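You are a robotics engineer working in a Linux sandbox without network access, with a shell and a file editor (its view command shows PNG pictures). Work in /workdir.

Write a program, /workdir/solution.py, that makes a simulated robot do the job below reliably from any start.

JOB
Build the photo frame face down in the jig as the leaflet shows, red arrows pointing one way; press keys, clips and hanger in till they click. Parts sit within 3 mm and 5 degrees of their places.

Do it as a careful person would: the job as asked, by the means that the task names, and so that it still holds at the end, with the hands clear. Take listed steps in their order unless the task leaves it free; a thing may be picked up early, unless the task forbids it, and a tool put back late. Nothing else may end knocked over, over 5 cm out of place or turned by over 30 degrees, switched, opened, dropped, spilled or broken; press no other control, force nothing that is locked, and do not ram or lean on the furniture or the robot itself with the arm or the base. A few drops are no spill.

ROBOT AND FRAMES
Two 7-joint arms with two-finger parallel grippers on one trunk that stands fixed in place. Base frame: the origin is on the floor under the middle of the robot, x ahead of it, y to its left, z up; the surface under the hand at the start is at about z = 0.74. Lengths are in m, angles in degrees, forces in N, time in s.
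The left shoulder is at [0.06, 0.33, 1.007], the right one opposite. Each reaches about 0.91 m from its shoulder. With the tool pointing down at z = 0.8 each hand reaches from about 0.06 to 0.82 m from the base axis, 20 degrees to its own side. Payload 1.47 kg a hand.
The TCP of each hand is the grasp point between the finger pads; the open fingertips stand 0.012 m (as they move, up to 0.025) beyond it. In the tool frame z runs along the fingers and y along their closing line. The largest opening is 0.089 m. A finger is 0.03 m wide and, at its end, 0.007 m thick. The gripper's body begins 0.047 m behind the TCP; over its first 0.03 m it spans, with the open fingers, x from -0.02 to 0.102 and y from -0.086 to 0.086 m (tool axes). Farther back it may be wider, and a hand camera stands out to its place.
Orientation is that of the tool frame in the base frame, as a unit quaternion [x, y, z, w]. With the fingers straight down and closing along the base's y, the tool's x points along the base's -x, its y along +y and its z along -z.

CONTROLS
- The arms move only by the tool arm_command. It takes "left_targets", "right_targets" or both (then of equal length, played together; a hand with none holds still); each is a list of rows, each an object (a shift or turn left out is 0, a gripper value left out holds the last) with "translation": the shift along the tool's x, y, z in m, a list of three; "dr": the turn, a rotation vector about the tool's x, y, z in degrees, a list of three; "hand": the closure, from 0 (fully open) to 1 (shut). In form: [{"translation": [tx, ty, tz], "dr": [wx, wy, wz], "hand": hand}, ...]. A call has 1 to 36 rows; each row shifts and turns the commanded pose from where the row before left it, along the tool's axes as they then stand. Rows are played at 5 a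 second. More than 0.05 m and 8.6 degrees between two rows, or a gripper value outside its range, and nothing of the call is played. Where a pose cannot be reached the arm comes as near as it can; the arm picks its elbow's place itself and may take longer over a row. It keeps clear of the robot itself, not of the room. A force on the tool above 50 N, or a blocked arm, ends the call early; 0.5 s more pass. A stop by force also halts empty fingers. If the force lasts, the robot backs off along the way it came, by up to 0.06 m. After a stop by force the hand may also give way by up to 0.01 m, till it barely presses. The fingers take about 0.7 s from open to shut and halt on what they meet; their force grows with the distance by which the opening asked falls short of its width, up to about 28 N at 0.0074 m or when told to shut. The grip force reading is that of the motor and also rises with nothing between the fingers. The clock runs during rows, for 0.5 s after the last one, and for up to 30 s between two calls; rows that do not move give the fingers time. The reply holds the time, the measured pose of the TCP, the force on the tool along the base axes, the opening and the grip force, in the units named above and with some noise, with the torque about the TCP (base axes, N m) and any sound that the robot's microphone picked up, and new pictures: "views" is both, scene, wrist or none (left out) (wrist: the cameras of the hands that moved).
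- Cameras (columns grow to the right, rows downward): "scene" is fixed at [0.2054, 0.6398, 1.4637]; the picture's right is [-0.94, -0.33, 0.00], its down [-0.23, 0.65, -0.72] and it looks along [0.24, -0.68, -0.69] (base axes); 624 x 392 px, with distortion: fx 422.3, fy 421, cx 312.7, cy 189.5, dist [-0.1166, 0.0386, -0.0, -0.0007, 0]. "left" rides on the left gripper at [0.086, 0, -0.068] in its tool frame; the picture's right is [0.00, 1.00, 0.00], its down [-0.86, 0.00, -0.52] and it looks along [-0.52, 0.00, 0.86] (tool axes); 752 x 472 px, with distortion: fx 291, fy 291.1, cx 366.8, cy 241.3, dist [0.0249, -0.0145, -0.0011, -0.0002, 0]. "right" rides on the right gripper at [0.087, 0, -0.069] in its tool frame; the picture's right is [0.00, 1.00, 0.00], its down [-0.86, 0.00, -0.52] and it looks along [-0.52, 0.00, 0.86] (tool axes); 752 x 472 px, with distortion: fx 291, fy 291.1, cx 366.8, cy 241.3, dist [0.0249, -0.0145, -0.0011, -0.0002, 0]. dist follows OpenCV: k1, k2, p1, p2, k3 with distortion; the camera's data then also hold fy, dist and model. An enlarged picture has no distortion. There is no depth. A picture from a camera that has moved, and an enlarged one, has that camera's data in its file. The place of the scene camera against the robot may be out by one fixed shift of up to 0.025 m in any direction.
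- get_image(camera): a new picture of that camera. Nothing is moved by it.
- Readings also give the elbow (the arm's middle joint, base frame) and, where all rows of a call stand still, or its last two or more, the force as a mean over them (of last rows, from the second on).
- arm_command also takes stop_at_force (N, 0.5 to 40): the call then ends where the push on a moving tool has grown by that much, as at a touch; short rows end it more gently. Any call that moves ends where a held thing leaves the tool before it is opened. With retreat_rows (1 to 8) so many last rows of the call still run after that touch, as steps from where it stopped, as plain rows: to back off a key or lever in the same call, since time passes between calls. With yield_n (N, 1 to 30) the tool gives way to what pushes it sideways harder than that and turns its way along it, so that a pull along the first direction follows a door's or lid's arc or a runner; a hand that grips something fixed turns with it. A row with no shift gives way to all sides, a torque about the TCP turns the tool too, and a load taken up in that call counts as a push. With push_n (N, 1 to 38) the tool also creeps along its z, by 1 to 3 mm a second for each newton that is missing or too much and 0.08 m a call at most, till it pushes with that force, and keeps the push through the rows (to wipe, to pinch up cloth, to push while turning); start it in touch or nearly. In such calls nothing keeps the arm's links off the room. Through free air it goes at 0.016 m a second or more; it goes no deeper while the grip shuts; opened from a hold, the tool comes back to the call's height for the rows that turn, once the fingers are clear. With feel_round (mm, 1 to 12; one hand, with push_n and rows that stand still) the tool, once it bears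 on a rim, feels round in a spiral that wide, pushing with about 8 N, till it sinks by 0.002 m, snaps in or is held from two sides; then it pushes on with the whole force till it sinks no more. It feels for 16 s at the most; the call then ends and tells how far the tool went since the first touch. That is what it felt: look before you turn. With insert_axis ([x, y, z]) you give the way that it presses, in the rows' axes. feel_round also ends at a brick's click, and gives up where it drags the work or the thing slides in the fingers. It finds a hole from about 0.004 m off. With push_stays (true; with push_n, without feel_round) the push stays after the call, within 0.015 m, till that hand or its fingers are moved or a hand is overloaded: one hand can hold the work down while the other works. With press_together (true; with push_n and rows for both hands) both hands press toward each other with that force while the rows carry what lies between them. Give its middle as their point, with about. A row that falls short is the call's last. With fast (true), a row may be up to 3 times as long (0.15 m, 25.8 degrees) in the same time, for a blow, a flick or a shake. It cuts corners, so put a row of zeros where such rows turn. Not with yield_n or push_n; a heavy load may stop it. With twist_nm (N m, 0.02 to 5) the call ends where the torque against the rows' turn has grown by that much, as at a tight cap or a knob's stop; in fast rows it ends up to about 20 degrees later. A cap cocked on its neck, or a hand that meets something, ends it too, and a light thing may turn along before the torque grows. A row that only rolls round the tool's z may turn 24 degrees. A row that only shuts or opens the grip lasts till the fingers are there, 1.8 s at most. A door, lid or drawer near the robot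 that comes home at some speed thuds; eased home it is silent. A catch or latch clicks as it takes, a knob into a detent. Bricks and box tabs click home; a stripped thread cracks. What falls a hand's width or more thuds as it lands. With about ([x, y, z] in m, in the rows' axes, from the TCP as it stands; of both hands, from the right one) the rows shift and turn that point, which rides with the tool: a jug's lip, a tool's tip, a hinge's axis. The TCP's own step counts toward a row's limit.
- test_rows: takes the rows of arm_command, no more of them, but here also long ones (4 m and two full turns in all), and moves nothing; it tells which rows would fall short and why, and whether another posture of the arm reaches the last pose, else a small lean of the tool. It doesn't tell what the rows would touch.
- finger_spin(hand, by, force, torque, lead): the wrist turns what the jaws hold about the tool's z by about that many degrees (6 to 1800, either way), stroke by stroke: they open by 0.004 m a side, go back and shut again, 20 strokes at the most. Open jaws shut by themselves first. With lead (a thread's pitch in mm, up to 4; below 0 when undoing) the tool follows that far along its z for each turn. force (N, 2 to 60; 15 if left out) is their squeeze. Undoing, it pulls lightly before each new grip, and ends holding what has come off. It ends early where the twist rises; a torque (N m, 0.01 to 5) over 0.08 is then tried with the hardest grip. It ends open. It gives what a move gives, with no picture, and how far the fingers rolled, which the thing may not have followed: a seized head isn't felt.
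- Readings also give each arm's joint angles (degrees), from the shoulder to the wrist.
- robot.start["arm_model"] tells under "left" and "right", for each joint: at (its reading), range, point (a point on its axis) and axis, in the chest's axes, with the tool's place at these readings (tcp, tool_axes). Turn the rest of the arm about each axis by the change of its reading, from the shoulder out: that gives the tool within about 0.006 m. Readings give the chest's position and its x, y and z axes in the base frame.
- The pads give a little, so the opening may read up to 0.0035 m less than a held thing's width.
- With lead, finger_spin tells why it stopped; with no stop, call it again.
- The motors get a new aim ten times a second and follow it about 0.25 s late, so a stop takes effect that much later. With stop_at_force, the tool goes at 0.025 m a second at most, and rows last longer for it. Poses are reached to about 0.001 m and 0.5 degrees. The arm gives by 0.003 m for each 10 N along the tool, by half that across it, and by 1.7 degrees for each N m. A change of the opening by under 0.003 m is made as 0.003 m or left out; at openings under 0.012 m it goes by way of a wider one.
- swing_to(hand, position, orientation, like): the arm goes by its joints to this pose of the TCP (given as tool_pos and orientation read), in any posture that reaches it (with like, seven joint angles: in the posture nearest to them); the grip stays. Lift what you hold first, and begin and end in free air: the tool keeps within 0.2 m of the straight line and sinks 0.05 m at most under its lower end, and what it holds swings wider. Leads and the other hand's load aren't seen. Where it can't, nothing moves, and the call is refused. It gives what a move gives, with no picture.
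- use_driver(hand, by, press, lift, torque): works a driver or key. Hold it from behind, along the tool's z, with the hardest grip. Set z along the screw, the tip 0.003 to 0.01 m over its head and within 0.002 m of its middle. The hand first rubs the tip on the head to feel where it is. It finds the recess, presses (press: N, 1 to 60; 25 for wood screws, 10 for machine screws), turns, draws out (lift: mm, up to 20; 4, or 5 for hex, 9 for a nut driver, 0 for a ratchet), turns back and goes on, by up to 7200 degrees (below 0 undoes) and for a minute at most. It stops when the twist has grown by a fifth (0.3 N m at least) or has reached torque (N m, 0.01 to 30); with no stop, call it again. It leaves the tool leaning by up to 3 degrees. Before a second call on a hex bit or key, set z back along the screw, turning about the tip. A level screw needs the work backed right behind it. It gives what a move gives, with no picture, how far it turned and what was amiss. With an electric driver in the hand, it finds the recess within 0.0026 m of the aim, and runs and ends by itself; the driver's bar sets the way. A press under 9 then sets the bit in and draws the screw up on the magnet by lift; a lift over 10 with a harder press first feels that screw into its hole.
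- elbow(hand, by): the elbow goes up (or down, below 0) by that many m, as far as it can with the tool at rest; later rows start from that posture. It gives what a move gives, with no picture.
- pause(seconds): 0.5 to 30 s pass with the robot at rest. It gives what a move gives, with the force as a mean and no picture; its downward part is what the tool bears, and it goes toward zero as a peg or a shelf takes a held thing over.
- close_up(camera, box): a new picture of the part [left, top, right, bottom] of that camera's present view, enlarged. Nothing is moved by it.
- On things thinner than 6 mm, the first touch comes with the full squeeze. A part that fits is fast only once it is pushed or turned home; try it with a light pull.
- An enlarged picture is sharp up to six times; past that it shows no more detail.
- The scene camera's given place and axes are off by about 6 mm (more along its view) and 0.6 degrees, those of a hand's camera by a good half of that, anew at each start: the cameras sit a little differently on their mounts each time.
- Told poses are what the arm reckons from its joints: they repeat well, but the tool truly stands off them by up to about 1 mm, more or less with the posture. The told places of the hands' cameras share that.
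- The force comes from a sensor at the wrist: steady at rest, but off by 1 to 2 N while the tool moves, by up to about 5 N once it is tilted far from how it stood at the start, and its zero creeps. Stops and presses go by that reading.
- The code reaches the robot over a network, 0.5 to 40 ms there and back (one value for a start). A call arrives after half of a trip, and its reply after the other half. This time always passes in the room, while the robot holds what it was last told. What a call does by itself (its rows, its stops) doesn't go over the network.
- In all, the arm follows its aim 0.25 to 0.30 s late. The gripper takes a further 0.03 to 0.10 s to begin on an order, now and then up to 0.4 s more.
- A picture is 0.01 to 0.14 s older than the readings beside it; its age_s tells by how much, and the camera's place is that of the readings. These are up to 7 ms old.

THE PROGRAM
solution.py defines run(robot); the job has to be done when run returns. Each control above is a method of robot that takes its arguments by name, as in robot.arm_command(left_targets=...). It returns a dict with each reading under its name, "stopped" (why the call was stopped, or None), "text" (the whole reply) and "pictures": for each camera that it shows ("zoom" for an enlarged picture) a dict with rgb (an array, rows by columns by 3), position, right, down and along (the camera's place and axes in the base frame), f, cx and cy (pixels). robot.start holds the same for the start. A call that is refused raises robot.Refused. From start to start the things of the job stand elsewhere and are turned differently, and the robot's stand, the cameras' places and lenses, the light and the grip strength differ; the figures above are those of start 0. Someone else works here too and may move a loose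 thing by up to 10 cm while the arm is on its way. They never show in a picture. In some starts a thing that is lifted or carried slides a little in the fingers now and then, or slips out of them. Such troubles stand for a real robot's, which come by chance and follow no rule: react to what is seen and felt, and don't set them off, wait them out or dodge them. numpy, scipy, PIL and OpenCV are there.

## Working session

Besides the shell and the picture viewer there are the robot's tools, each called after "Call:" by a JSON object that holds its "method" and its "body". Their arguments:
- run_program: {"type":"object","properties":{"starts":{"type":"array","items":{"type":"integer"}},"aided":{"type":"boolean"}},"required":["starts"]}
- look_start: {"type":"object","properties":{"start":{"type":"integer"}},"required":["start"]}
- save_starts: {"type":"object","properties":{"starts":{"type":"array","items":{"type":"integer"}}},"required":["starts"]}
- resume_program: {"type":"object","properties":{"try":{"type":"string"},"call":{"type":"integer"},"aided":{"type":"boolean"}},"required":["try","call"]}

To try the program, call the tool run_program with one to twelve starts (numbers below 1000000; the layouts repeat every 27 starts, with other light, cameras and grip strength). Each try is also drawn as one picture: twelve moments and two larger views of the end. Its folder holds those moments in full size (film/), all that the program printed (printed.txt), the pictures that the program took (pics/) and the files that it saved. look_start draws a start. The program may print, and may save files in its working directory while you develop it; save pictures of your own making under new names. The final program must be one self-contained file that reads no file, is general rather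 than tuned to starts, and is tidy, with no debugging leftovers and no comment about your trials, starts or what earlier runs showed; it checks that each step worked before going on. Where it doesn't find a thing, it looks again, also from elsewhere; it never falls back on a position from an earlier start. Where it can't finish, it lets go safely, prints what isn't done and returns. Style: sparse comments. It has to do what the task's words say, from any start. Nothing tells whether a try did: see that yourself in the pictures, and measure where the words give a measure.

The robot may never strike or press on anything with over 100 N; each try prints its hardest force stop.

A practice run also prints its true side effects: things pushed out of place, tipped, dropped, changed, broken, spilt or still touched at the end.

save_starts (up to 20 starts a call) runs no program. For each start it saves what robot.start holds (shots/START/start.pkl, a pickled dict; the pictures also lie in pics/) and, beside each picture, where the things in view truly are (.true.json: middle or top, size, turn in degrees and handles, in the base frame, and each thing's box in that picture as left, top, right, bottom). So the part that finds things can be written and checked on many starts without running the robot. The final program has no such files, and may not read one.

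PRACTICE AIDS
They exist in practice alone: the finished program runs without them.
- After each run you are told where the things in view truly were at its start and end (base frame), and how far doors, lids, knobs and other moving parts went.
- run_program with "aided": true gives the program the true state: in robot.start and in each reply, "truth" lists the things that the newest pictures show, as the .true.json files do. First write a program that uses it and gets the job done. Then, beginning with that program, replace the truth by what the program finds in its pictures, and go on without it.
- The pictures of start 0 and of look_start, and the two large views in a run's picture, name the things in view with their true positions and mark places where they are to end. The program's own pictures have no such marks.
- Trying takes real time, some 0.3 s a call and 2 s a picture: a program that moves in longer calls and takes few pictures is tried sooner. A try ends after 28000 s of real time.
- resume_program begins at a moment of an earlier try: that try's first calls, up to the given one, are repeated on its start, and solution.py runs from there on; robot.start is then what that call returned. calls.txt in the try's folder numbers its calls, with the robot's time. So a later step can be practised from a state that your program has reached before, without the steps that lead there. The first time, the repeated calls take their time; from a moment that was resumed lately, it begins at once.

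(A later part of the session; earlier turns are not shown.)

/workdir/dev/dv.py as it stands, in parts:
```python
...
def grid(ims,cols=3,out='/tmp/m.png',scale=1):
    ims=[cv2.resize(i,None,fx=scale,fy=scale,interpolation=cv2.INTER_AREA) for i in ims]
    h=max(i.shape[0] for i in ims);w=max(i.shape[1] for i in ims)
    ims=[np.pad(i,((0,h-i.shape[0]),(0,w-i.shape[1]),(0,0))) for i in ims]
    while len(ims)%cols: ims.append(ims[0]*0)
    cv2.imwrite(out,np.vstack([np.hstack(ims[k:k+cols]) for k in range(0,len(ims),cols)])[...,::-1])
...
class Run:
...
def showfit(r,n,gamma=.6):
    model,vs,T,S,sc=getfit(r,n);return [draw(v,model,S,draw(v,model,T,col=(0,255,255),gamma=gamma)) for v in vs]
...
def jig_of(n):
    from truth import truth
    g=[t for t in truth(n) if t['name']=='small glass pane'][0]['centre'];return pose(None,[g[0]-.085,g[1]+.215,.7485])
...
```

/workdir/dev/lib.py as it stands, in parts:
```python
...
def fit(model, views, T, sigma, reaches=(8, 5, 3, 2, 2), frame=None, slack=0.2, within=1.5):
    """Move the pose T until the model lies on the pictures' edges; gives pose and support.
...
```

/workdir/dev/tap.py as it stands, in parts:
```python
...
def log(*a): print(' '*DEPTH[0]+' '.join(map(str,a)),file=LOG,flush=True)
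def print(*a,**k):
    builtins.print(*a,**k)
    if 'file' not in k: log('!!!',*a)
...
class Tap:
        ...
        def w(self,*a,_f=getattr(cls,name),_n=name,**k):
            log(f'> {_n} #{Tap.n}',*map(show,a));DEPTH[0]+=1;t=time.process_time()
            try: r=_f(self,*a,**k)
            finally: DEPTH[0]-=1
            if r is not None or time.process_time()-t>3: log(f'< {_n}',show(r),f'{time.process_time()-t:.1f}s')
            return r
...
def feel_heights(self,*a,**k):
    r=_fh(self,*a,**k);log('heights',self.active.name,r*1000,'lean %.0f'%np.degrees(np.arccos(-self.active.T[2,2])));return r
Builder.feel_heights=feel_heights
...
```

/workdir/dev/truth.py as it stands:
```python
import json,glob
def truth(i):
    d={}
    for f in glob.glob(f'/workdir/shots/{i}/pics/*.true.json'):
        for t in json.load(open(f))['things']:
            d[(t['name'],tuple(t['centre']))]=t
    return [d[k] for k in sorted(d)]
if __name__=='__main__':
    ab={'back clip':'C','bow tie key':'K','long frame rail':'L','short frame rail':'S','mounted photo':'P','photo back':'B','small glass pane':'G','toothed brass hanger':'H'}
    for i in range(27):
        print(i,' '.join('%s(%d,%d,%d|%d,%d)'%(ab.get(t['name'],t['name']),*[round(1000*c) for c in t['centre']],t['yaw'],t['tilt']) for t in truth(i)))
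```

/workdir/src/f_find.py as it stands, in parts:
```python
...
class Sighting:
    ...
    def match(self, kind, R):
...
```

```bash
cd /workdir
sed -i 's/np.arccos(-self.active.T\[2,2\])/np.arccos(min(1,-self.active.T[2,2]))/' dev/tap.py
cat > dev/ctx.sh <<'E'
# usage: ctx.sh RUN PATTERN before after
grep -v 'direct_grasp\|handover_grasps\|swing_to\|\[4\] \|> gather\|< gather\|\[13\]\|\[22\]\|\[1\] \|> inspect_small' /workdir/runs/$1/log.txt | awk '/fit[0-9]* marks/{if(m++)next} !/fit[0-9]* marks/{m=0} {print}' | grep -B$3 -A$4 "!!!.*$2" | sed 's/stopped in row \([0-9]*\) (.* hand): the force on the tool changed by as much as was asked/STOP\1/; s/  */ /g; s/\[ /[/g' | cut -c1-200
E
bash dev/ctx.sh 029_start151 'clip slipped' 8 8; for r in 138 140 145 152 153 158; do echo == $r; bash dev/ctx.sh 029_start$r 'clip slipped\|left the tool' 5 1; done
```

```text
 # 968 r [3.5] [400. -346.8 775. ] [-0.2, -0.2, 0.2] 0.0099 
 shut 0.0032 [-0.2 -0.2 0.2]
> hand_over #972 <G right w3.4 0.66 z[0.96 0. 0.28] in[18.12 0. 20.92]> <G left w4.9 1.96 z[0. 0. -1.] in[4. 0. 27.41]> T[552. -35. 848.]
 fit266 clip [v144 v145] 0.90 [0.01 -0.22 -0.04] [-1.85 -0.74 0.86] 
 # 987 l [3.5] [555.8 -15.4 864.8] [-1.3, 0.7, -0.4] 0.0108 
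 shut 0.0048 [-1.7 1.6 1. ]
> put_small #994 left T[-86. -0. 30.]
 # 995 l [] [532. -18.7 861.1] [-1.7, 0.7, -0.6] 0.0 stopped in row 8 (left hand): the held thing left the tool
!!! Looking again: the clip slipped out.
< inspect_small <clip [-72. -2. 16.] up [-0.37 0.25 0.9 ] > 17.1s
!!! Looking again: no way to take the clip.
!!! Looking again: no way to take the clip.
!!! Looking again: no way to take the clip.
!!! Looking again: no way to take the clip.
!!! Looking again: no way to take the clip.
!!! Looking again: no way to take the clip.
!!! Looking again: no way to take the clip.
== 138
 shut 0.0033 [-0.7 -0.3 0.3]
> hand_over #897 <G right w3.4 0.53 z[0.96 0. 0.27] in[18.13 0. 20.91]> <G left w4.9 1.94 z[0. 0. -1.] in[4. 0. 27.41]> T[551. -35. 846.]
 fit145 clip [v142 v143] 0.86 [-0.68 1.07 0.04] [-1.4 -1.29 0.25] 
 # 909 l [3.5] [555.1 -13.3 862. ] [1.7, 1.4, -0.3] 0.0107 
 shut 0.0048 [2.3 3.7 1.2]
!!! Looking again: right arm stopped: stopped (left hand): the held thing left the tool; the commanded pose is now the measured one.
 < inspect_small <clip [-152. -54. 4.] up [-0.96 -0.07 -0.28] > 1.7s
--
 fit155 clip [v158 v159] 0.72 [-1.64 -0.73 -0.79] [-1.15 -1.62 0.02] 
 # 1003 r [3.5] [557.8 -51.3 866.2] [0.8, -0.1, 0.3] 0.0104 
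 shut 0.0048 [0.9 -2.2 1.6]
> put_small #1010 right T[0. 61. 30.]
 fit156 marks [v160 v161] 1.00 [-1.66 -1.24 -0.39] [0. -0.01 0. ] 
!!! Looking again: the clip slipped out.
 < inspect_small <clip [18. -22. 33.] up [0.96 -0.08 -0.28] > 1.7s
--
> pick #1096 <clip [-213. -378. -2.] up [0.96 -0.07 -0.28] > <G right w3.4 0.62 z[-0.96 0. 0.28] in[18.12 0. 20.92]>
 fit184 clip [v176 v177] 0.94 [0.23 0.85 -0.64] [0.55 -0.69 -0.07] 
 # 1108 r [3.5] [390.7 -391.7 766.6] [-0.1, -0.2, 0.4] 0.01 
 shut 0.0033 [-0.5 -0.2 0.3]
> hand_over #1111 <G right w3.4 0.62 z[-0.96 0. 0.28] in[18.12 0. 20.92]> <G left w4.9 1.64 z[0. -0.17 -0.98] in[5.07 0. 29.45]> T[560. -37. 848.]
 # 1112 r [] [419.1 -338. 820.6] [-0.2, -0.1, 0.2] 0.0 stopped in row 6 (right hand): the held thing left the tool
!!! Looking again: the clip slipped out.
< inspect_small None 16.0s
== 140
> pick #124 <long rail [10. 165. 10.] up [-0. 0.01 1. ] > <G left w30.0 1.74 z[0. 0. -1.] in[-0. 3. 38.67]>
 fit0 long rail [v36 v37] 1.00 [-0.12 0.33 0.22] [-0.09 -0.11 0.01] 
 # 136 l [3.5] [604.5 236.3 786.7] [0.0, 0.2, -0.2] 0.0356 
 shut 0.03 [-0.1 -0.1 1.9]
> put_rail #140 left T[0. -64. 10.]
 # 141 l [] [633.9 60.5 853.6] [-0.2, 0.3, -0.5] 0.0 stopped in row 23 (left hand): the held thing left the tool
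!!! Looking again: the long rail slipped out.
--
 < inspect_flat None 3.2s
> pick #153 <long rail [10. 381. 10.] up [-0. 0. 1.] > <G left w30.0 1.45 z[0. 0. -1.] in[-35. 3. 38.67]>
 fit1 long rail [v41 v42] 0.99 [-0.28 0.33 0.47] [-0.17 -0.1 -0.02] 
 # 165 l [3.5] [639.9 453.2 787.6] [0.0, 0.0, 0.0] 0.0359 
 shut 0.03 [0. 0.1 -0.4]
 # 169 l [] [638.7 452.8 827.4] [-0.1, 0.0, -0.2] 0.0 stopped in row 6 (left hand): the held thing left the tool
!!! Looking again: the long rail slipped out.
--
> hand_over #1265 <G right w3.4 0.52 z[0.96 0. 0.28] in[-18.12 0. 20.95]> <G left w4.9 1.99 z[0. 0. -1.] in[4. 0. 27.41]> T[551. 66. 873.]
 fit236 clip [v195 v196] 0.90 [0.08 -0.31 0.38] [-1.42 -1.55 -0.19] 
 # 1280 l [3.5] [552.7 86.6 888.2] [0.1, -1.3, -1.2] 0.0108 
 shut 0.0049 [0. -1.9 -1. ]
> put_small #1287 left T[-86. -0. 30.]
 # 1288 l [] [491.6 75. 862.1] [-0.2, -1.0, -0.7] 0.0 stopped in row 19 (left hand): the held thing left the tool
!!! Looking again: the clip slipped out.
< inspect_small None 16.7s
== 145
 fit171 clip [v144 v145] 0.91 [0.55 1.3 0.5 ] [1.2 0.05 0.09] 
 fit172 clip [v144 v145] 0.91 [-0.61 1.11 0.12] [0.82 1.64 -1.15] 
 # 978 r [3.5] [302.9 -364. 776.9] [-0.9, 0.2, 0.7] 0.0095 
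 shut 0.0032 [-0.5 0.4 0. ]
> hand_over #982 <G right w3.4 1.45 z[-0.03 0. 1. ] in[5.9 0. 25.48]> <G left w4.9 1.93 z[0. 0. -1.] in[8. 0. 27.41]> T[480. -84. 920.]
 # 983 r [] [368.5 -263.4 863.2] [-0.7, 0.7, 0.4] 0.0 stopped in row 9 (right hand): the held thing left the tool
!!! Looking again: the clip slipped out.
 < inspect_small <clip [-146. -215. 16.] up [-0.96 -0.07 -0.28] > 2.3s
--
 fit216 clip [v167 v168] 0.88 [1.4 -0.37 -0.28] [-0.16 -0.67 0.27] 
 fit217 clip [v167 v168] 0.88 [0.76 0.74 -0.3 ] [-0.17 -0.66 0.27] 
 fit218 clip [v167 v168] 0.88 [-0.53 0.73 -0.32] [-0.17 -0.67 0.27] 
 # 1127 r [3.5] [357.1 -314.7 785.4] [-0.2, 0.4, 0.0] 0.0079 
 shut 0.0032 [-0.2 0.6 0.1]
 # 1129 r [] [356.9 -314.3 815.4] [-0.5, 0.1, 0.4] 0.0 stopped in row 5 (right hand): the held thing left the tool
!!! Looking again: the clip slipped out.
< inspect_small <clip [-135. -220. 15.] up [-0.96 -0.08 -0.28] > 17.0s
== 152
 fit240 clip [v196 v197] 0.89 [0.85 0.15 0.37] [1.43 1.72 0.01] 
 fit241 clip [v196 v197] 0.89 [0.28 1.24 0.33] [1.06 0.58 0.2 ] 
 # 1282 r [3.5] [228.4 -99.5 769.9] [0.3, 0.8, 0.6] 0.0088 
 shut 0.0032 [0.7 0.8 0.8]
> hand_over #1286 <G right w3.4 0.87 z[-0.99 0. 0.11] in[17.23 0. 21.2 ]> <G left w4.9 1.96 z[0. 0. -1.] in[8. 0. 27.41]> T[472. -34. 845.]
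 # 1287 r [] [298.3 -88.3 847.2] [0.8, 0.5, 0.7] 0.0 heard: thud|stopped in row 8 (right hand): the held thing left the tool
!!! Looking again: the clip slipped out.
< inspect_small None 16.6s
== 153
 fit108 key [v89 v90] 0.92 [0.34 1.62 -0.13] [-0.48 0.02 0.31] 
 fit109 key [v89 v90] 0.92 [-0.93 1.61 -0.16] [-0.48 0.06 0.32] 
 # 535 l [3.5] [423.1 108.2 781.1] [-0.5, 0.5, -0.4] 0.0151 
 shut 0.0099 [0.1 0. 1.6]
> hand_over #539 <G left w9.7 1.64 z[-0.01 0. 1. ] in[2. 0. 26.12]> <G right w15.8 1.20 z[0. 0. -1.] in[6. 0. 26.34]> T[480. -30. 922.]
 # 540 l [] [431. 94.8 838. ] [-0.3, 0.2, -0.7] 0.0 stopped in row 5 (left hand): the held thing left the tool
!!! Looking again: the key slipped out.
--
 fit214 clip [v150 v151] 0.95 [-0.02 -0.24 -0.42] [0.51 0.58 0.07] 
 # 1128 r [3.5] [383.9 -153.9 782. ] [0.6, 1.3, 1.6] 0.0229 
 shut 0.0021 [-1. 1.4 8.6]
> set_down #1132 right
 # 1135 r [2.5] [414.8 115.6 782.4] [-0.1, 0.5, 2.1] 0.0021 
!!! Looking again: right arm stopped: stopped (right hand): the held thing left the tool; the commanded pose is now the measured one.
 < inspect_small <clip [-59. -155. 5.] up [0.96 -0.07 -0.29] > 1.7s
--
> hand_over #1165 <G right w3.4 0.53 z[-0.96 0. 0.29] in[-18.11 0. 20.95]> <G left w4.9 1.95 z[0. 0. -1.] in[8. 0. 27.41]> T[472. -34. 872.]
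 fit223 clip [v158 v159] 0.88 [0.88 -0.17 -0.24] [0.05 0.15 0.41] 
 # 1180 l [3.5] [477.3 -13.3 890.5] [0.0, 0.0, 0.8] 0.0104 
 shut 0.0047 [-0.2 0. 1.5]
> put_small #1187 left T[0. -61. 30.]
 # 1188 l [] [490.7 -28.5 857.9] [-0.2, 0.2, 0.9] 0.0 stopped in row 32 (left hand): the held thing left the tool
!!! Looking again: the clip slipped out.
 < inspect_small <clip [-61. -28. 26.] up [0.11 -0.07 0.99] > 1.7s
== 158
 fit129 clip [v111 v112] 0.76 [0.82 -0. 1.33] [0.21 0.01 -0.2 ] 
 fit130 clip [v111 v112] 0.79 [0.06 1.04 1.57] [0.09 0.23 0.27] 
 fit131 clip [v111 v112] 0.80 [-1.18 0.85 1.46] [-0.17 -0.05 1.13] 
 # 772 r [3.5] [321. -373.9 788.7] [0.7, -0.5, 0.3] 0.0108 
 shut 0.0052 [1.3 3.1 0.1]
!!! Looking again: the clip slipped out.
< inspect_small <clip [-135. -290. 15.] up [0.01 0.03 1. ] > 1.4s
```

View /workdir/runs/029_start158/film.png

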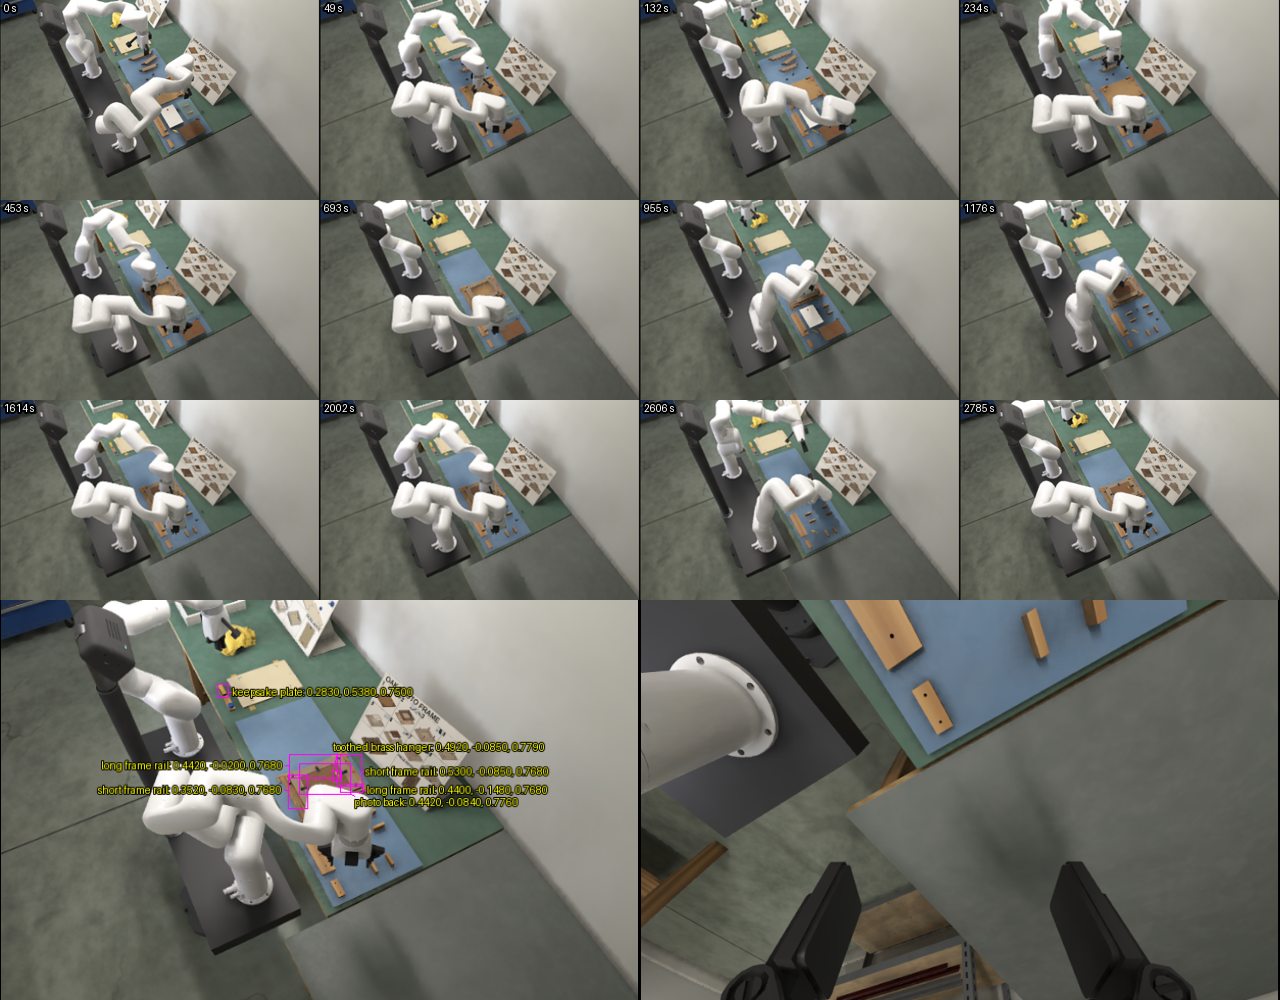

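```bash
cd /workdir && bash dev/ctx.sh 029_start158 'clip slipped' 12 62 | grep -v 'fit[0-9]* clip \[v[0-9]* v\|\[30\]\|\[38\]\|wiggle'
```

```text
 < inspect_small <clip [173. -273. -4.] up [-0.96 -0.09 -0.28] > 2.3s
> pick #762 <clip [-125. -292. 12.] up [-0.02 0.01 1. ] > <G right w4.9 1.89 z[0. 0. -1.] in[8. 0. 27.41]>
 # 772 r [3.5] [321. -373.9 788.7] [0.7, -0.5, 0.3] 0.0108 
 shut 0.0052 [1.3 3.1 0.1]
!!! Looking again: the clip slipped out.
< inspect_small <clip [-135. -290. 15.] up [0.01 0.03 1. ] > 1.4s
> pick #786 <clip [24. -185. 5.] up [-0.96 -0.08 -0.28] > <G right w3.4 0.53 z[0.96 0. 0.28] in[-18.12 0. 20.92]>
!!! Looking again: the clip is not where it was.
< inspect_small <clip [18. -188. 5.] up [-0.96 -0.09 -0.28] > 1.7s
> pick #802 <clip [18. -188. 5.] up [-0.96 -0.09 -0.28] > <G right w3.4 0.89 z[0.99 0. 0.11] in[17.23 0. 21.5 ]>
 # 816 r [3.5] [475.8 -260.2 778.4] [0.5, -0.7, 0.3] 0.0088 
 shut 0.0032 [0.5 -0.6 0.4]
> hand_over #820 <G right w3.4 0.89 z[0.99 0. 0.11] in[17.23 0. 21.5 ]> <G left w4.9 1.95 z[0. 0. -1.] in[8. 0. 27.41]> T[488. -84. 845.]
 # 835 l [3.5] [479.6 -62.9 865.1] [0.4, -0.5, 0.0] 0.0104 
 shut 0.0048 [0.3 -0.2 0. ]
> put_small #842 left T[0. -61. 30.]
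 fit149 marks [v125 v126] 0.42 [-0.01 -0.82 -1.13] [-0. 0.1 -0.6] 
 fit156 clip [v127] 0.48 [-0.63 0. -0.1 ] [0.01 -0.9 -0. ] 
 fit158 clip [v127] 0.62 [-0.87 0.02 0.28] [-0. 1.9 -0.05] 
 pecks clip left 8 [0.3 -0.2 7.2] [-0.6 0.9 7.3] [-0.3 -1.4 7.3] [0.6 -0.1 7.3] [-0.5 -0.3 7.1] [0.2 0.3 7.3] [0.1 0.3 7.3] [-1.7 -0.2 7.2]
< put_small False 0.8s
> put_small #915 left T[0. -61. 30.]
 fit161 marks [v128 v129] 0.85 [-0.01 -1.75 0.36] [-0. 0.1 -0.6] 
 fit168 clip [v130] 0.60 [-0.04 0. 0. ] [-0.03 0.02 -0.03] 
 pecks clip left 8 [1.2 0.1 8.3] [-1.1 -0.5 8.2] [-0. -0.5 8.1] [-0.9 1.6 8.2] [0.3 0.5 8.2] [-0.2 0.2 8.1] [0.4 -0.7 8.3] [0.7 1.3 7.9]
< put_small False 0.8s
!!! Looking again: the clip does not go in.
> set_down #996 left
 # 999 l [2.5] [403. 67.5 786.2] [-0.4, -0.3, 0.1] 0.0048 STOP17
< inspect_small <clip [-43. 155. 7.] up [-0. -0.34 0.94] > 17.4s
> pick #1012 <clip [-43. 155. 7.] up [-0. -0.34 0.94] > <G left w4.9 1.97 z[0. 0. -1.] in[8. 0. 27.41]>
 # 1025 l [3.5] [404. 83.6 779.8] [-0.3, -0.2, 0.0] 0.0104 
 shut 0.0052 [-0.3 -0.4 0.1]
```

```bash
cd /workdir && f() { echo == $1; bash dev/ctx.sh 029_start$1 "$2" $3 $4 | awk '/fit[0-9]* (clip|key|hanger|long|short)/{k=$3 $4; if(k==p)next; p=k} {print}' | grep -v '\[30\]\|\[38\]\|wiggle'; }; f 152 'fingers met' 10 3; f 157 'fingers met' 10 3; f 154 'key does not go' 32 1; f 159 'cannot reach' 4 5; f 159 'clip is not where' 10 2;  f 153 'did not close' 10 2; f 153 'clip is not where' 10 2; f 140 'clip is not where' 10 2
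```

```text
== 152
> pick #1161 <clip [-207. 131. -3.] up [0.96 -0.07 -0.28] > <G left w3.4 0.73 z[-1. 0. -0.06] in[17.24 0. 19.64]>
 fit194 clip [v179 v180] 0.90 [1.86 0.16 -0.32] [-0.03 -0.03 0.02] 
 # 1173 l [3.5] [251.1 93.6 770.8] [-0.9, 0.6, 1.2] 0.008 STOP12
!!! Looking again: the fingers met something on their way.
< inspect_small <clip [-207. 131. -3.] up [0.96 -0.07 -0.28] > 1.7s
> pick #1186 <clip [-207. 131. -3.] up [0.96 -0.07 -0.28] > <G left w3.4 0.63 z[-1. 0. -0.06] in[-17.24 0. 19.65]>
 fit202 clip [v184 v185] 0.97 [-0.9 -0.07 -1.03] [-0.87 0.17 -0.12] 
 # 1198 l [3.5] [248.7 93.5 770. ] [-0.8, 0.7, 0.1] 0.0083 STOP12
!!! Looking again: the fingers met something on their way.
< inspect_small <clip [-208. 130. -4.] up [0.96 -0.08 -0.28] > 1.8s
> pick #1213 <clip [-208. 130. -4.] up [0.96 -0.08 -0.28] > <G left w3.4 -0.41 z[-1. 0. -0.06] in[17.24 0. 20.84]>
 fit203 clip [v189 v190] 0.63 [0.88 0.77 0.1 ] [-0.48 -0.53 -0.31] 
== 157
> put_rail #169 left T[0. 64. 10.]
 fit10 marks [v43 v44] 0.98 [-0.29 0.21 0.8 ] [-0.01 0.01 0.01] 
 fit17 long rail [v45] 0.94 [0.73 -0.11 0.58] [-0.32 -0.41 0.01] 
 # 182 l [5] [644. 87.4 811.4] [0.0, -0.3, -0.1] 0.0299 
 # 183 l [5] [643.5 84.7 808.8] [0.2, -0.4, -0.2] 0.0299 
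 # 184 l [5] [644.3 85.1 796.8] [0.4, -0.6, 0.6] 0.0299 STOP16
< put_rail True 0.4s
> pick #187 <short rail [10. 237. 10.] up [-0. 0.02 1. ] > <G left w30.0 0.56 z[0.34 0. -0.94] in[-15.56 3. 39.45]>
 fit18 short rail [v46 v47] 1.00 [-0.09 0.23 0.06] [-0.53 -0.03 -0.02] 
 # 197 l [3.5] [655. 258.5 797.1] [1.2, -0.6, 0.6] 0.0364 STOP12
!!! Looking again: the fingers met something on their way.
 > inspect_flat #203 [-38. 259. 12.] [long rail short rail]
> pick #209 <short rail [10. 309. 10.] up [-0. 0.01 1. ] > <G left w30.0 0.56 z[0.34 0. -0.94] in[-15.56 3. 39.45]>
 fit19 short rail [v51 v52] 1.00 [-0.2 0.06 0.28] [-0.39 -0.06 -0.03] 
== 154
 fit49 key [v70 v71] 0.91 [0. 0.07 0.36] [-0.2 0.71 -0.62] 
 # 322 r [3.5] [476.2 71.6 782.7] [-0.2, -0.8, 0.4] 0.0148 
 shut 0.0099 [0.1 -0.4 0.9]
> put_small #326 right T[92. -67. 24.]
 fit53 marks [v72 v73] 0.80 [-0.33 -0.78 -0.38] [-0.02 -0.05 -0.01] 
 fit60 key [v74] 0.44 [1.09 -0.07 0. ] [-0.43 -0.29 -0.79] 
 pecks key right 8 [0.4 0.1 13.2] [-0.7 -0.2 13.2] [-0.2 -1.4 13.3] [0.3 0.8 13.2] [1.1 0.3 13.2] [0.3 -0.4 13.2] [-1. 1.2 13.1] [1.4 -1.1 13.1]
< put_small False 1.3s
> put_small #407 right T[92. -67. 24.]
 fit65 marks [v75 v76] 0.71 [-1.36 -0.75 -0.56] [0.07 -0.06 0.12] 
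 fit72 key [v77] 0.55 [0.44 0.15 0.06] [0.01 2.74 -0.01] 
 pecks key right 8 [1.4 0.5 12.6] [-0.3 -0.2 12.6] [0.2 0.3 12.6] [0.6 -0.6 12.7] [-1. 0.6 12.8] [-1.4 -1.1 12.7] [-0.4 0.8 12.8] [-0.1 -1.3 12.6]
< put_small False 0.8s
!!! Looking again: the key does not go in.
> set_down #479 right
== 159
 fit223 clip [v212 v213] 0.02 [1.31 1.58 0.46] [-0.07 0.2 -0.16] 
!!! Looking again: the clip is not where it was.
< inspect_small None 16.8s
> pick #1376 <clip [-204. -354. -4.] up [-0.96 -0.06 -0.28] > <G right w3.4 0.62 z[0.99 0. 0.11] in[17.23 0. 21.5 ]>
!!! Looking again: right arm cannot reach [0.24 -0.49 0.82].
< inspect_small <clip [-204. -354. -4.] up [-0.96 -0.07 -0.29] > 2.0s
> pick #1393 <clip [-204. -354. -4.] up [-0.96 -0.07 -0.29] > <G right w3.4 0.25 z[0.96 0. 0.29] in[-18.11 0. 20.96]>
 fit231 clip [v221 v222] 0.85 [0.26 0.47 0.3 ] [0.47 -0.14 -0.15] 
== 159
 # 1331 l [3.5] [480. -113.8 865.9] [-0.5, 3.1, -0.1] 0.0108 
 shut 0.0048 [-0.6 3. 0.4]
> put_small #1338 left T[0. 61. 30.]
 fit211 marks [v209 v210] 0.99 [-1.12 -0.29 -0.75] [0. 0.09 -0.04] 
 fit218 clip [v211] 0.69 [-0.67 -0.2 -0.03] [-0.39 0.27 0.49] 
 pecks clip left 1 [0.4 -0.7 1. ]
 push True [-0.7, 1.5, 23.9] [-0.2 0.7 -1.5] [2.5 -0.6 0.1]
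< put_small True 0.5s
> pick #1358 <clip [-161. -329. 4.] up [-0.96 -0.06 -0.28] > <G right w3.4 0.81 z[0.99 0. 0.11] in[17.23 0. 21.24]>
 fit223 clip [v212 v213] 0.02 [1.31 1.58 0.46] [-0.07 0.2 -0.16] 
!!! Looking again: the clip is not where it was.
< inspect_small None 16.8s
> pick #1376 <clip [-204. -354. -4.] up [-0.96 -0.06 -0.28] > <G right w3.4 0.62 z[0.99 0. 0.11] in[17.23 0. 21.5 ]>
== 153
# 349 l [2] [554.4 34.7 802.2] [-0.1, 0.3, 0.1] 0.0 STOP19
# 350 l [3] [553.7 35.3 802.2] [0.9, -0.3, 3.9] 0.0 
# 355 l [2] [588.3 35.3 803.2] [0.0, 0.1, 0.2] 0.0 STOP18
# 356 l [3] [588.3 35.1 803. ] [-0.3, 1.0, 4.2] 0.0 
heights left [0.81] lean 0
> pick #358 <key [-110. 304. 7.] up [-0. -0. 1.] > <G left w9.7 1.93 z[0. 0. -1.] in[5. 0. 24.99]>
 fit76 key [v66 v67] 0.91 [0.14 -0.99 -0.06] [-0.97 -0.07 0.24] 
 # 366 l [3.5] [387.3 277. 779.8] [-0.2, 0.4, -0.4] 0.0148 
 shut 0.0 [0. 0.3 -0.4]
!!! Looking again: the fingers did not close on the key.
 < inspect_small <key [-139. 372. 6.] up [0. -0.01 1. ] > 1.6s
> pick #398 <key [-192. 212. -3.] up [0.02 -1. -0. ] > <G left w15.8 0.60 z[0. 1. 0.] in[18. 0. 20.77]>
== 153
> hand_over #1165 <G right w3.4 0.53 z[-0.96 0. 0.29] in[-18.11 0. 20.95]> <G left w4.9 1.95 z[0. 0. -1.] in[8. 0. 27.41]> T[472. -34. 872.]
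 fit223 clip [v158 v159] 0.88 [0.88 -0.17 -0.24] [0.05 0.15 0.41] 
 # 1180 l [3.5] [477.3 -13.3 890.5] [0.0, 0.0, 0.8] 0.0104 
 shut 0.0047 [-0.2 0. 1.5]
> put_small #1187 left T[0. -61. 30.]
 # 1188 l [] [490.7 -28.5 857.9] [-0.2, 0.2, 0.9] 0.0 stopped in row 32 (left hand): the held thing left the tool
!!! Looking again: the clip slipped out.
 < inspect_small <clip [-61. -28. 26.] up [0.11 -0.07 0.99] > 1.7s
> pick #1214 <clip [-61. -28. 26.] up [0.11 -0.07 0.99] > <G right w4.9 0.40 z[0. 0.17 -0.98] in[9.01 0. 32.45]>
 fit224 clip [v167 v168] 0.00 [-0. -0. -0.] [0. 0. 0.] 
!!! Looking again: the clip is not where it was.
 < inspect_small <clip [-62. -33. 33.] up [0.96 -0.08 -0.27] > 1.7s
> pick #1234 <clip [-62. -33. 33.] up [0.96 -0.08 -0.27] > <G right w3.4 0.63 z[-0.96 0. 0.27] in[18.12 0. 22.12]>
== 140
> put_small #1133 left T[0. 61. 30.]
 fit191 marks [v171 v172] 0.73 [-0.2 0.23 -0.09] [-0.01 0.06 0.08] 
 fit198 clip [v173] 0.69 [-0.05 0.14 -0.01] [0.16 0.28 -0.33] 
 pecks clip left 1 [0. 0. 0.5]
 push True [-2.0, 2.8, 40.9] [-0.4 -0.5 -2.2] [0.3 -1.6 2.1]
< put_small True 0.5s
> pick #1155 <clip [139. -341. 5.] up [-0.96 -0.07 -0.27] > <G right w3.4 0.52 z[0.96 0. 0.27] in[18.12 0. 20.92]>
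 fit203 clip [v174 v175] 0.48 [-0.52 -0.12 -0.47] [-0.27 0.42 -0.03] 
!!! Looking again: the clip is not where it was.
 < inspect_small <clip [100. -283. 5.] up [-0.96 -0.08 -0.27] > 2.1s
 < inspect_small None 17.2s
```

```bash
cd /workdir
cat > dev/t2.py <<'E'
from dv import *
ims=[]
r=Run('029_start158');ims+=showfit(r,131)+showfit(r,161)[1:]
r=Run('029_start154');ims+=showfit(r,53)[1:]+showfit(r,60)+showfit(r,72)
r=Run('029_start152');ims+=showfit(r,194)[1:]+showfit(r,202)
grid(ims,3,scale=.68)
E
python3 dev/t2.py; bash dev/ctx.sh 029_start154 'key does not go' 0 24 | awk '/fit[0-9]* (clip|key|hanger|long|short)/{k=$3 $4; if(k==p)next; p=k} {print}' | grep -v '\[30\]\|\[38\]\|wiggle'; grep -n 'pick #3[0-2][0-9]' runs/029_start154/log.txt
```

```text
!!! Looking again: the key does not go in.
> set_down #479 right
 # 486 r [2.5] [509.3 193. 785.1] [0.0, -0.8, 1.1] 0.0095 STOP19
< inspect_small <key [-135. 178. 7.] up [-0. -0.01 1. ] > 1.8s
> pick #500 <key [49. 426. 6.] up [0. 0. 1.] > <G left w15.8 0.51 z[0. -0.34 -0.94] in[9. 0. 28.04]>
 fit77 key [v81 v82] 1.00 [0.24 0.33 0.55] [-0.17 -0.14 0.18] 
 # 509 l [3.5] [693.4 445.2 784.3] [0.1, -0.7, 1.3] 0.0217 
 shut 0.016 [0.4 -0.7 2. ]
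> put_small #513 left T[92. -67. 24.]
 fit78 marks [v83 v84] 0.98 [-0.16 0.32 -0.31] [0.01 -0.03 0.07] 
 fit85 key [v85] 0.81 [0.13 0. 0.06] [0.02 0.89 0.05] 
 pecks key left 1 [0.7 0.6 5.3]
 # 527 l [8] [736.3 -46.4 807. ] [1.0, -1.0, 7.1] 0.016 
< put_small True 0.7s
# 536 r [2] [713.9 -43.7 803.8] [0.2, -0.7, 1.3] 0.0 STOP18
# 537 r [3] [713.5 -43.8 803.8] [0.0, -0.9, 3.8] 0.0 
# 544 r [2] [747.8 -43.9 805. ] [0.2, -0.7, 1.3] 0.0 STOP17
# 545 r [3] [748.1 -43.8 804.8] [-0.2, -0.8, 3.3] 0.0 
heights right [1.] lean 8
> pick #547 <key [-135. 177. 7.] up [-0. -0.01 1. ] > <G left w9.7 1.44 z[0.17 0. -0.98] in[3. 0. 27.31]>
 fit86 key [v86 v87] 0.93 [-0.1 -0.03 -0.35] [0.47 -1.28 -0.27] 
 # 560 l [3.5] [510.5 196.1 782.3] [-0.1, -0.6, -0.3] 0.0148 
143:> pick #307 <key [-167.   54.    7.] up [-0. -0.  1.] > <G right w9.7 1.31 z[ 0.17  0.   -0.98] in[ 3.    0.   27.31]>
```

View /tmp/m.png

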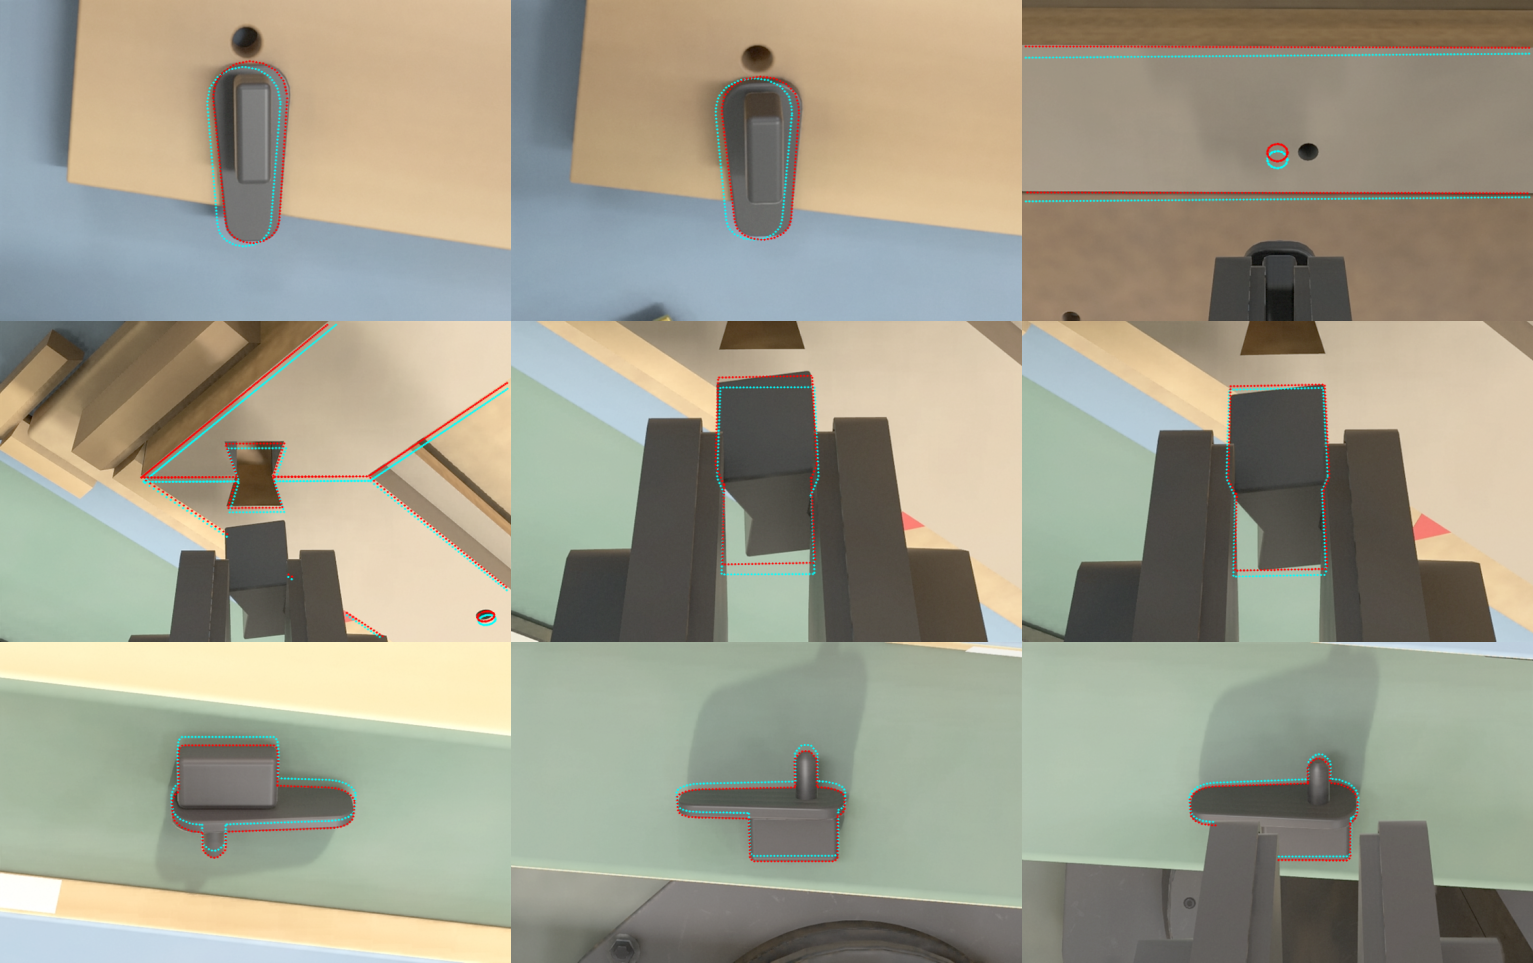

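```bash
cd /workdir && cat > dev/t2.py <<'E'
from dv import *
from truth import truth
for n in range(27):
    J=jig_of(n)
    for t in truth(n):
        if t['name'] in('back clip','toothed brass hanger') and t['tilt']<15: print(n,t['name'][:9],((np.array(t['centre'])-J[:3,3])*1000).round(1),t['tilt'],t['yaw'])
E
python3 dev/t2.py; grep -n '^ *77[2-8]\b' runs/029_start158/calls.txt | cut -c1-260; grep -A22 'pick.*<clip \[-1[23].\. -29' runs/029_start158/log.txt | grep -v 'fit\|direct\|gather' | tail -12 | cut -c1-170; grep -h -A14 'pick.*<clip \[-1[2-6].\. -[123]..\. *1[0-4]\.\] up \[[- ]*0\.0*[0-9]* *-*0\.0*[0-9]* *1' runs/0[12]*/log.txt | grep 'pick\|!!!\|shut' | cut -c1-100
```

```text
0 toothed b [ 118.  -331.     5.5] 0 42.0
2 back clip [-144.  -370.    15.5] 0 20.0
3 back clip [-124.  -443.    -7.5] 0 -105.0
4 toothed b [  22.  -252.     5.5] 0 76.0
6 toothed b [-109.  -361.     5.5] 0 -70.0
13 toothed b [ -85.  -421.     5.5] 0 -22.0
15 toothed b [-106.  -311.     5.5] 0 92.0
17 toothed b [-173.  -404.     3.5] 10 -127.0
18 toothed b [ -60.  -427.     5.5] 0 -176.0
20 toothed b [-140.  -380.    12.5] 0 -90.0
21 back clip [-142.  -141.    11.5] 0 -8.0
21 toothed b [  71.  -119.     5.5] 0 5.0
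22 toothed b [-192.   -77.    -3.5] 0 81.0
23 back clip [-122.  -291.    12.5] 1 101.0
23 toothed b [ -71.  -317.     5.5] 0 -53.0
24 toothed b [ 137.  -341.     5.5] 0 -69.0
25 toothed b [ -62.  -378.     5.5] 0 81.0
772:772 1367.1 s arm_command
773:773 1367.9 s arm_command
774:774 1368.6 s arm_command
775:775 1370.3 s arm_command
776:776 1371.9 s arm_command
777:777 1373.7 s arm_command
778:778 1374.7 s pause
--
> pick #1298 <clip [-126. -290.   15.] up [0.01 0.03 1.  ] > <G right w4.9 1.82 z[ 0.  0. -1.] in[ 8.    0.   27.41]>
 # 1300 r swing_to [] [ 356.3 -355.7  950.5] [1.1, -0.9, 0.4] 0.0108 
!!! Looking again: the clip is not where it was.
> inspect_small #1306 [-126. -290.   15.] dark
< inspect_small <clip [-127. -284.   15.] up [ 0.96 -0.08 -0.28] > 1.7s
> handover_grasps #1316 <clip [-127. -284.   15.] up [ 0.96 -0.08 -0.28] > T[ 0. 61. 30.]
< handover_grasps [<G right w3.4 0.53 z[-0.96  0.    0.28] in[18.12  0.   20.94]> <G left w4.9 1.99 z[ 0.  0. -1.] in[ 4.    0.   27.41]> T[484. -86. 848.]] 0.2s
> pick #1316 <clip [-127. -284.   15.] up [ 0.96 -0.08 -0.28] > <G right w3.4 0.53 z[-0.96  0.    0.28] in[18.12  0.   20.94]>
 # 1328 r  [3.5] [ 306.1 -386.   785. ] [1.1, -1.0, 0.6] 0.0088 
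 shut 0.0032 [ 1.7 -1.3  1.4]
> hand_over #1332 <G right w3.4 0.53 z[-0.96  0.    0.28] in[18.12  0.   20.94]> <G left w4.9 1.99 z[ 0.  0. -1.] in[ 4.    0.   27.41]> T[484. -86. 848.]
> pick #809 <clip [-142. -142.   12.] up [0.01 0.   1.  ] err [-0.1 -0.1  0.1] tilt 1/0 yaw 172/-8.0
 shut 0.0048 [0.3 0.6 0.5]
> pick #758 <clip [-143. -141.   10.] up [0. 0. 1.] err [ 2.2  0.1 -1.3] tilt 0/0 yaw 172/-8.0> <G r
 shut 0.0051 [ 0.9 -0.2  0.6]
> pick #762 <clip [-125. -292.   12.] up [-0.02  0.01  1.  ] > <G right w4.9 1.89 z[ 0.  0. -1.] in[
 shut 0.0052 [1.3 3.1 0.1]
!!! Looking again: the clip slipped out.
```

```bash
cd /workdir && cat > dev/t2.py <<'E'
import glob,re,collections
S=collections.defaultdict(list)
for f in sorted(glob.glob('/workdir/runs/02[89]*/log.txt')):
    g=None
    for l in open(f):
        if re.match(r' *> (pick|hand_over)',l): m=re.findall(r'<G \w+ w([\d.]+) \S+ z\[([^]]*)\]',l)[-1];g=(l.split()[1],m[0],abs(float(m[1].split()[2])))
        if 'pecks key' in l: S[g].append(int(l.split()[3]))
for k,v in sorted(S.items()): print(k,v)
E
python3 dev/t2.py; sed -n 128,209p src/f_find.py
```

```text
('hand_over', '15.8', 0.98) [2, 1, 1]
('hand_over', '15.8', 1.0) [1, 1, 1, 8, 1, 1, 1, 1, 1, 1, 1, 1, 1, 1, 2, 1, 4, 1, 2, 1, 1, 1, 1, 6, 1, 1, 1, 2, 1, 8, 1, 1, 2, 2, 1]
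('pick', '15.8', 0.94) [1, 1, 1, 1, 1]
('pick', '15.8', 0.98) [1, 1, 1]
('pick', '15.8', 1.0) [1, 1, 1, 1, 1, 1]
('pick', '9.7', 0.98) [1, 1, 1, 1, 8, 8, 1, 1, 1]
('pick', '9.7', 1.0) [1, 1, 1, 1, 1, 2, 1, 1, 1, 1, 1, 1, 1, 1, 1, 1, 1, 1, 1, 1, 1, 1, 1, 1, 1, 1, 1, 1, 1, 1, 1, 1, 1, 1, 1, 1, 1, 1, 1, 1, 1, 1, 1, 1, 1, 1, 8, 2, 1, 1, 1, 1, 1, 1, 1, 1, 1, 1, 1]
    ground = cv2.morphologyEx(sign, cv2.MORPH_OPEN, disc(11))
    for a in np.radians(np.arange(0, 180, 15)):
        line, end = np.zeros((length, length), np.uint8), np.round(np.array([np.cos(a), np.sin(a)]) * (length // 2))
        cv2.line(line, *[tuple((length // 2 + s * end).astype(int).tolist()) for s in (1, -1)], 1)
        ground = np.maximum(ground, cv2.morphologyEx(sign, cv2.MORPH_OPEN, line | line[::-1, ::-1]))
    score = cv2.GaussianBlur(np.minimum(sign - ground, 0.6), (0, 0), 3.5 if shade == "dark" else 5)
    found = []
    for row, column in np.argwhere((score == cv2.dilate(score, disc(9))) & (score > 0.07)):
        uv = (np.array([column, row]) + 0.5) / scale - 0.5
        patch = rgb[max(row - 3, 0):row + 4, max(column - 3, 0):column + 4]
        if shade == "dark":
            likeness = np.mean(ramp(-np.ptp(patch, axis=2) / (patch.max(2) + 40), -0.24, -0.12) * ramp(-patch.max(2), -190, -140))
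        else:
            likeness = ramp(np.percentile(yellowness(patch), 70), 0.2, 0.45)
        if view.shows(uv):
            found.append((float(score[row, column] * likeness), uv))
    return found


def attitudes(kind, resting):
    """Rotations to try: those in which the part rests on a level top, or all of them."""
    if resting:
        downs = {KEY: [-EZ, EX, EY], CLIP: [-EZ, EZ, (0.96, 0.08, 0.28), (-0.96, 0.08, 0.28)], HANGER: [-EZ, EZ, EY]}[kind]
    else:
        k = np.arange(90) + 0.5
        downs = np.array([turn(EZ, 137.5 * i) @ [np.sqrt(1 - z * z), 0, z] for i, z in zip(k, 1 - k / 45)])
        downs = downs[{KEY: (downs[:, 0] > -0.1) & (downs[:, 1] > -0.1), CLIP: np.abs(downs[:, 1]) < 0.9,
                       HANGER: (downs[:, 1] > -0.1) & (np.abs(downs[:, 0]) < 0.6)}[kind]]
    return [turn(EZ, yaw) @ axes(np.cross(down, (0.6, 0.7, 0.2)), -unit(down)).T
            for down in downs for yaw in range(0, 360, 8 if kind is HANGER else 15)]


class Sighting:
    """Several close views of one place, in which a small part's pose is searched."""
    HALF, PER_MM, FINE = 24, 1.5, 5

    def __init__(self, views, P, shade):
        self.views, self.P = views, P
        self.radius = int((17 if shade == "dark" else 26) * self.PER_MM)
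        steps = np.arange(-10, 10.1, 0.8) * MM
        self.offsets = np.stack(np.meshgrid(steps, steps, steps), -1).reshape(-1, 3)
        self.scenes, self.cells, self.scales = [], [], []
        n = 2 * (self.radius + self.HALF) + 1
        line = (np.arange(n * self.FINE) + 0.5) / self.FINE - n / 2
        for view in views:
            scale, centre = self.PER_MM / view.pixels_per_mm(P), view.project(P)
            uv = centre + np.dstack(np.meshgrid(line, line)) / scale
            rgb = sample(view.smooth, uv)
            if shade == "dark":
                region = ramp(-np.ptp(rgb, axis=2) / (rgb.max(2) + 30), -0.19, -0.1) * ramp(-rgb.max(2), -190, -140)
            else:
                region = np.maximum(ramp(yellowness(rgb), 0.15, 0.35), 0.7 * ramp(rgb[..., :2].min(2), 235, 250))
            scene = np.dstack([3 * colour_edges(rgb), 0.25 * (region - 0.6)]) * view.shows(uv)[..., None]
            cell = np.clip(np.round((view.project(P + self.offsets) - centre) * scale), -self.HALF, self.HALF) + self.HALF
            self.scenes.append(shrunk(scene.astype(np.float32), self.FINE))
            self.cells.append((cell @ [1, 2 * self.HALF + 1]).astype(int))
            self.scales.append(scale)

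    def match(self, kind, R):
        T, total = pose(R, self.P - R @ kind.middle), 0
        for view, scene, cells, scale in zip(self.views, self.scenes, self.cells, self.scales):
            shape, centre = np.zeros((4 * self.radius + 2,) * 2, np.float32), view.project(self.P)
            for P in kind.solid.placed(T):
                uv = (view.project(P) - centre) * 2 * scale + 2 * self.radius + 0.5
                cv2.fillConvexPoly(shape, cv2.convexHull(np.round(uv * 8).astype(np.int32)), 1, shift=3)
            shape = shrunk(shape, 2, 0.3)
            total = total + cv2.matchTemplate(scene, np.dstack([edge_field(shape, 0.5), shape]), cv2.TM_CCORR).ravel()[cells]
        return total.max(), shifted(T, self.offsets[total.argmax()])

    def best(self, kind, resting):
        matches = sorted((self.match(kind, R) for R in attitudes(kind, resting)), key=lambda m: -m[0])
        tried, best = [], (None, 0)
        for _, T in matches:
            if any(angle(T @ twin, other) < 20 for twin in kind.twins for other in tried):
                continue
            tried.append(T)
            per_mm = self.views[0].pixels_per_mm(self.P)
            reaches = [max(2, r * per_mm) for r in (1.8, 1.3, 0.9, 0.6, 0.35, 0.2)]
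            best = best_of([best, fit(kind.model, self.views, T, (3, 3, 3, 15, 15, 15), reaches, within=0.15 * per_mm)])
            if best[1] > 0.92 or len(tried) == (5 if resting else 10):
                break
        return best
```

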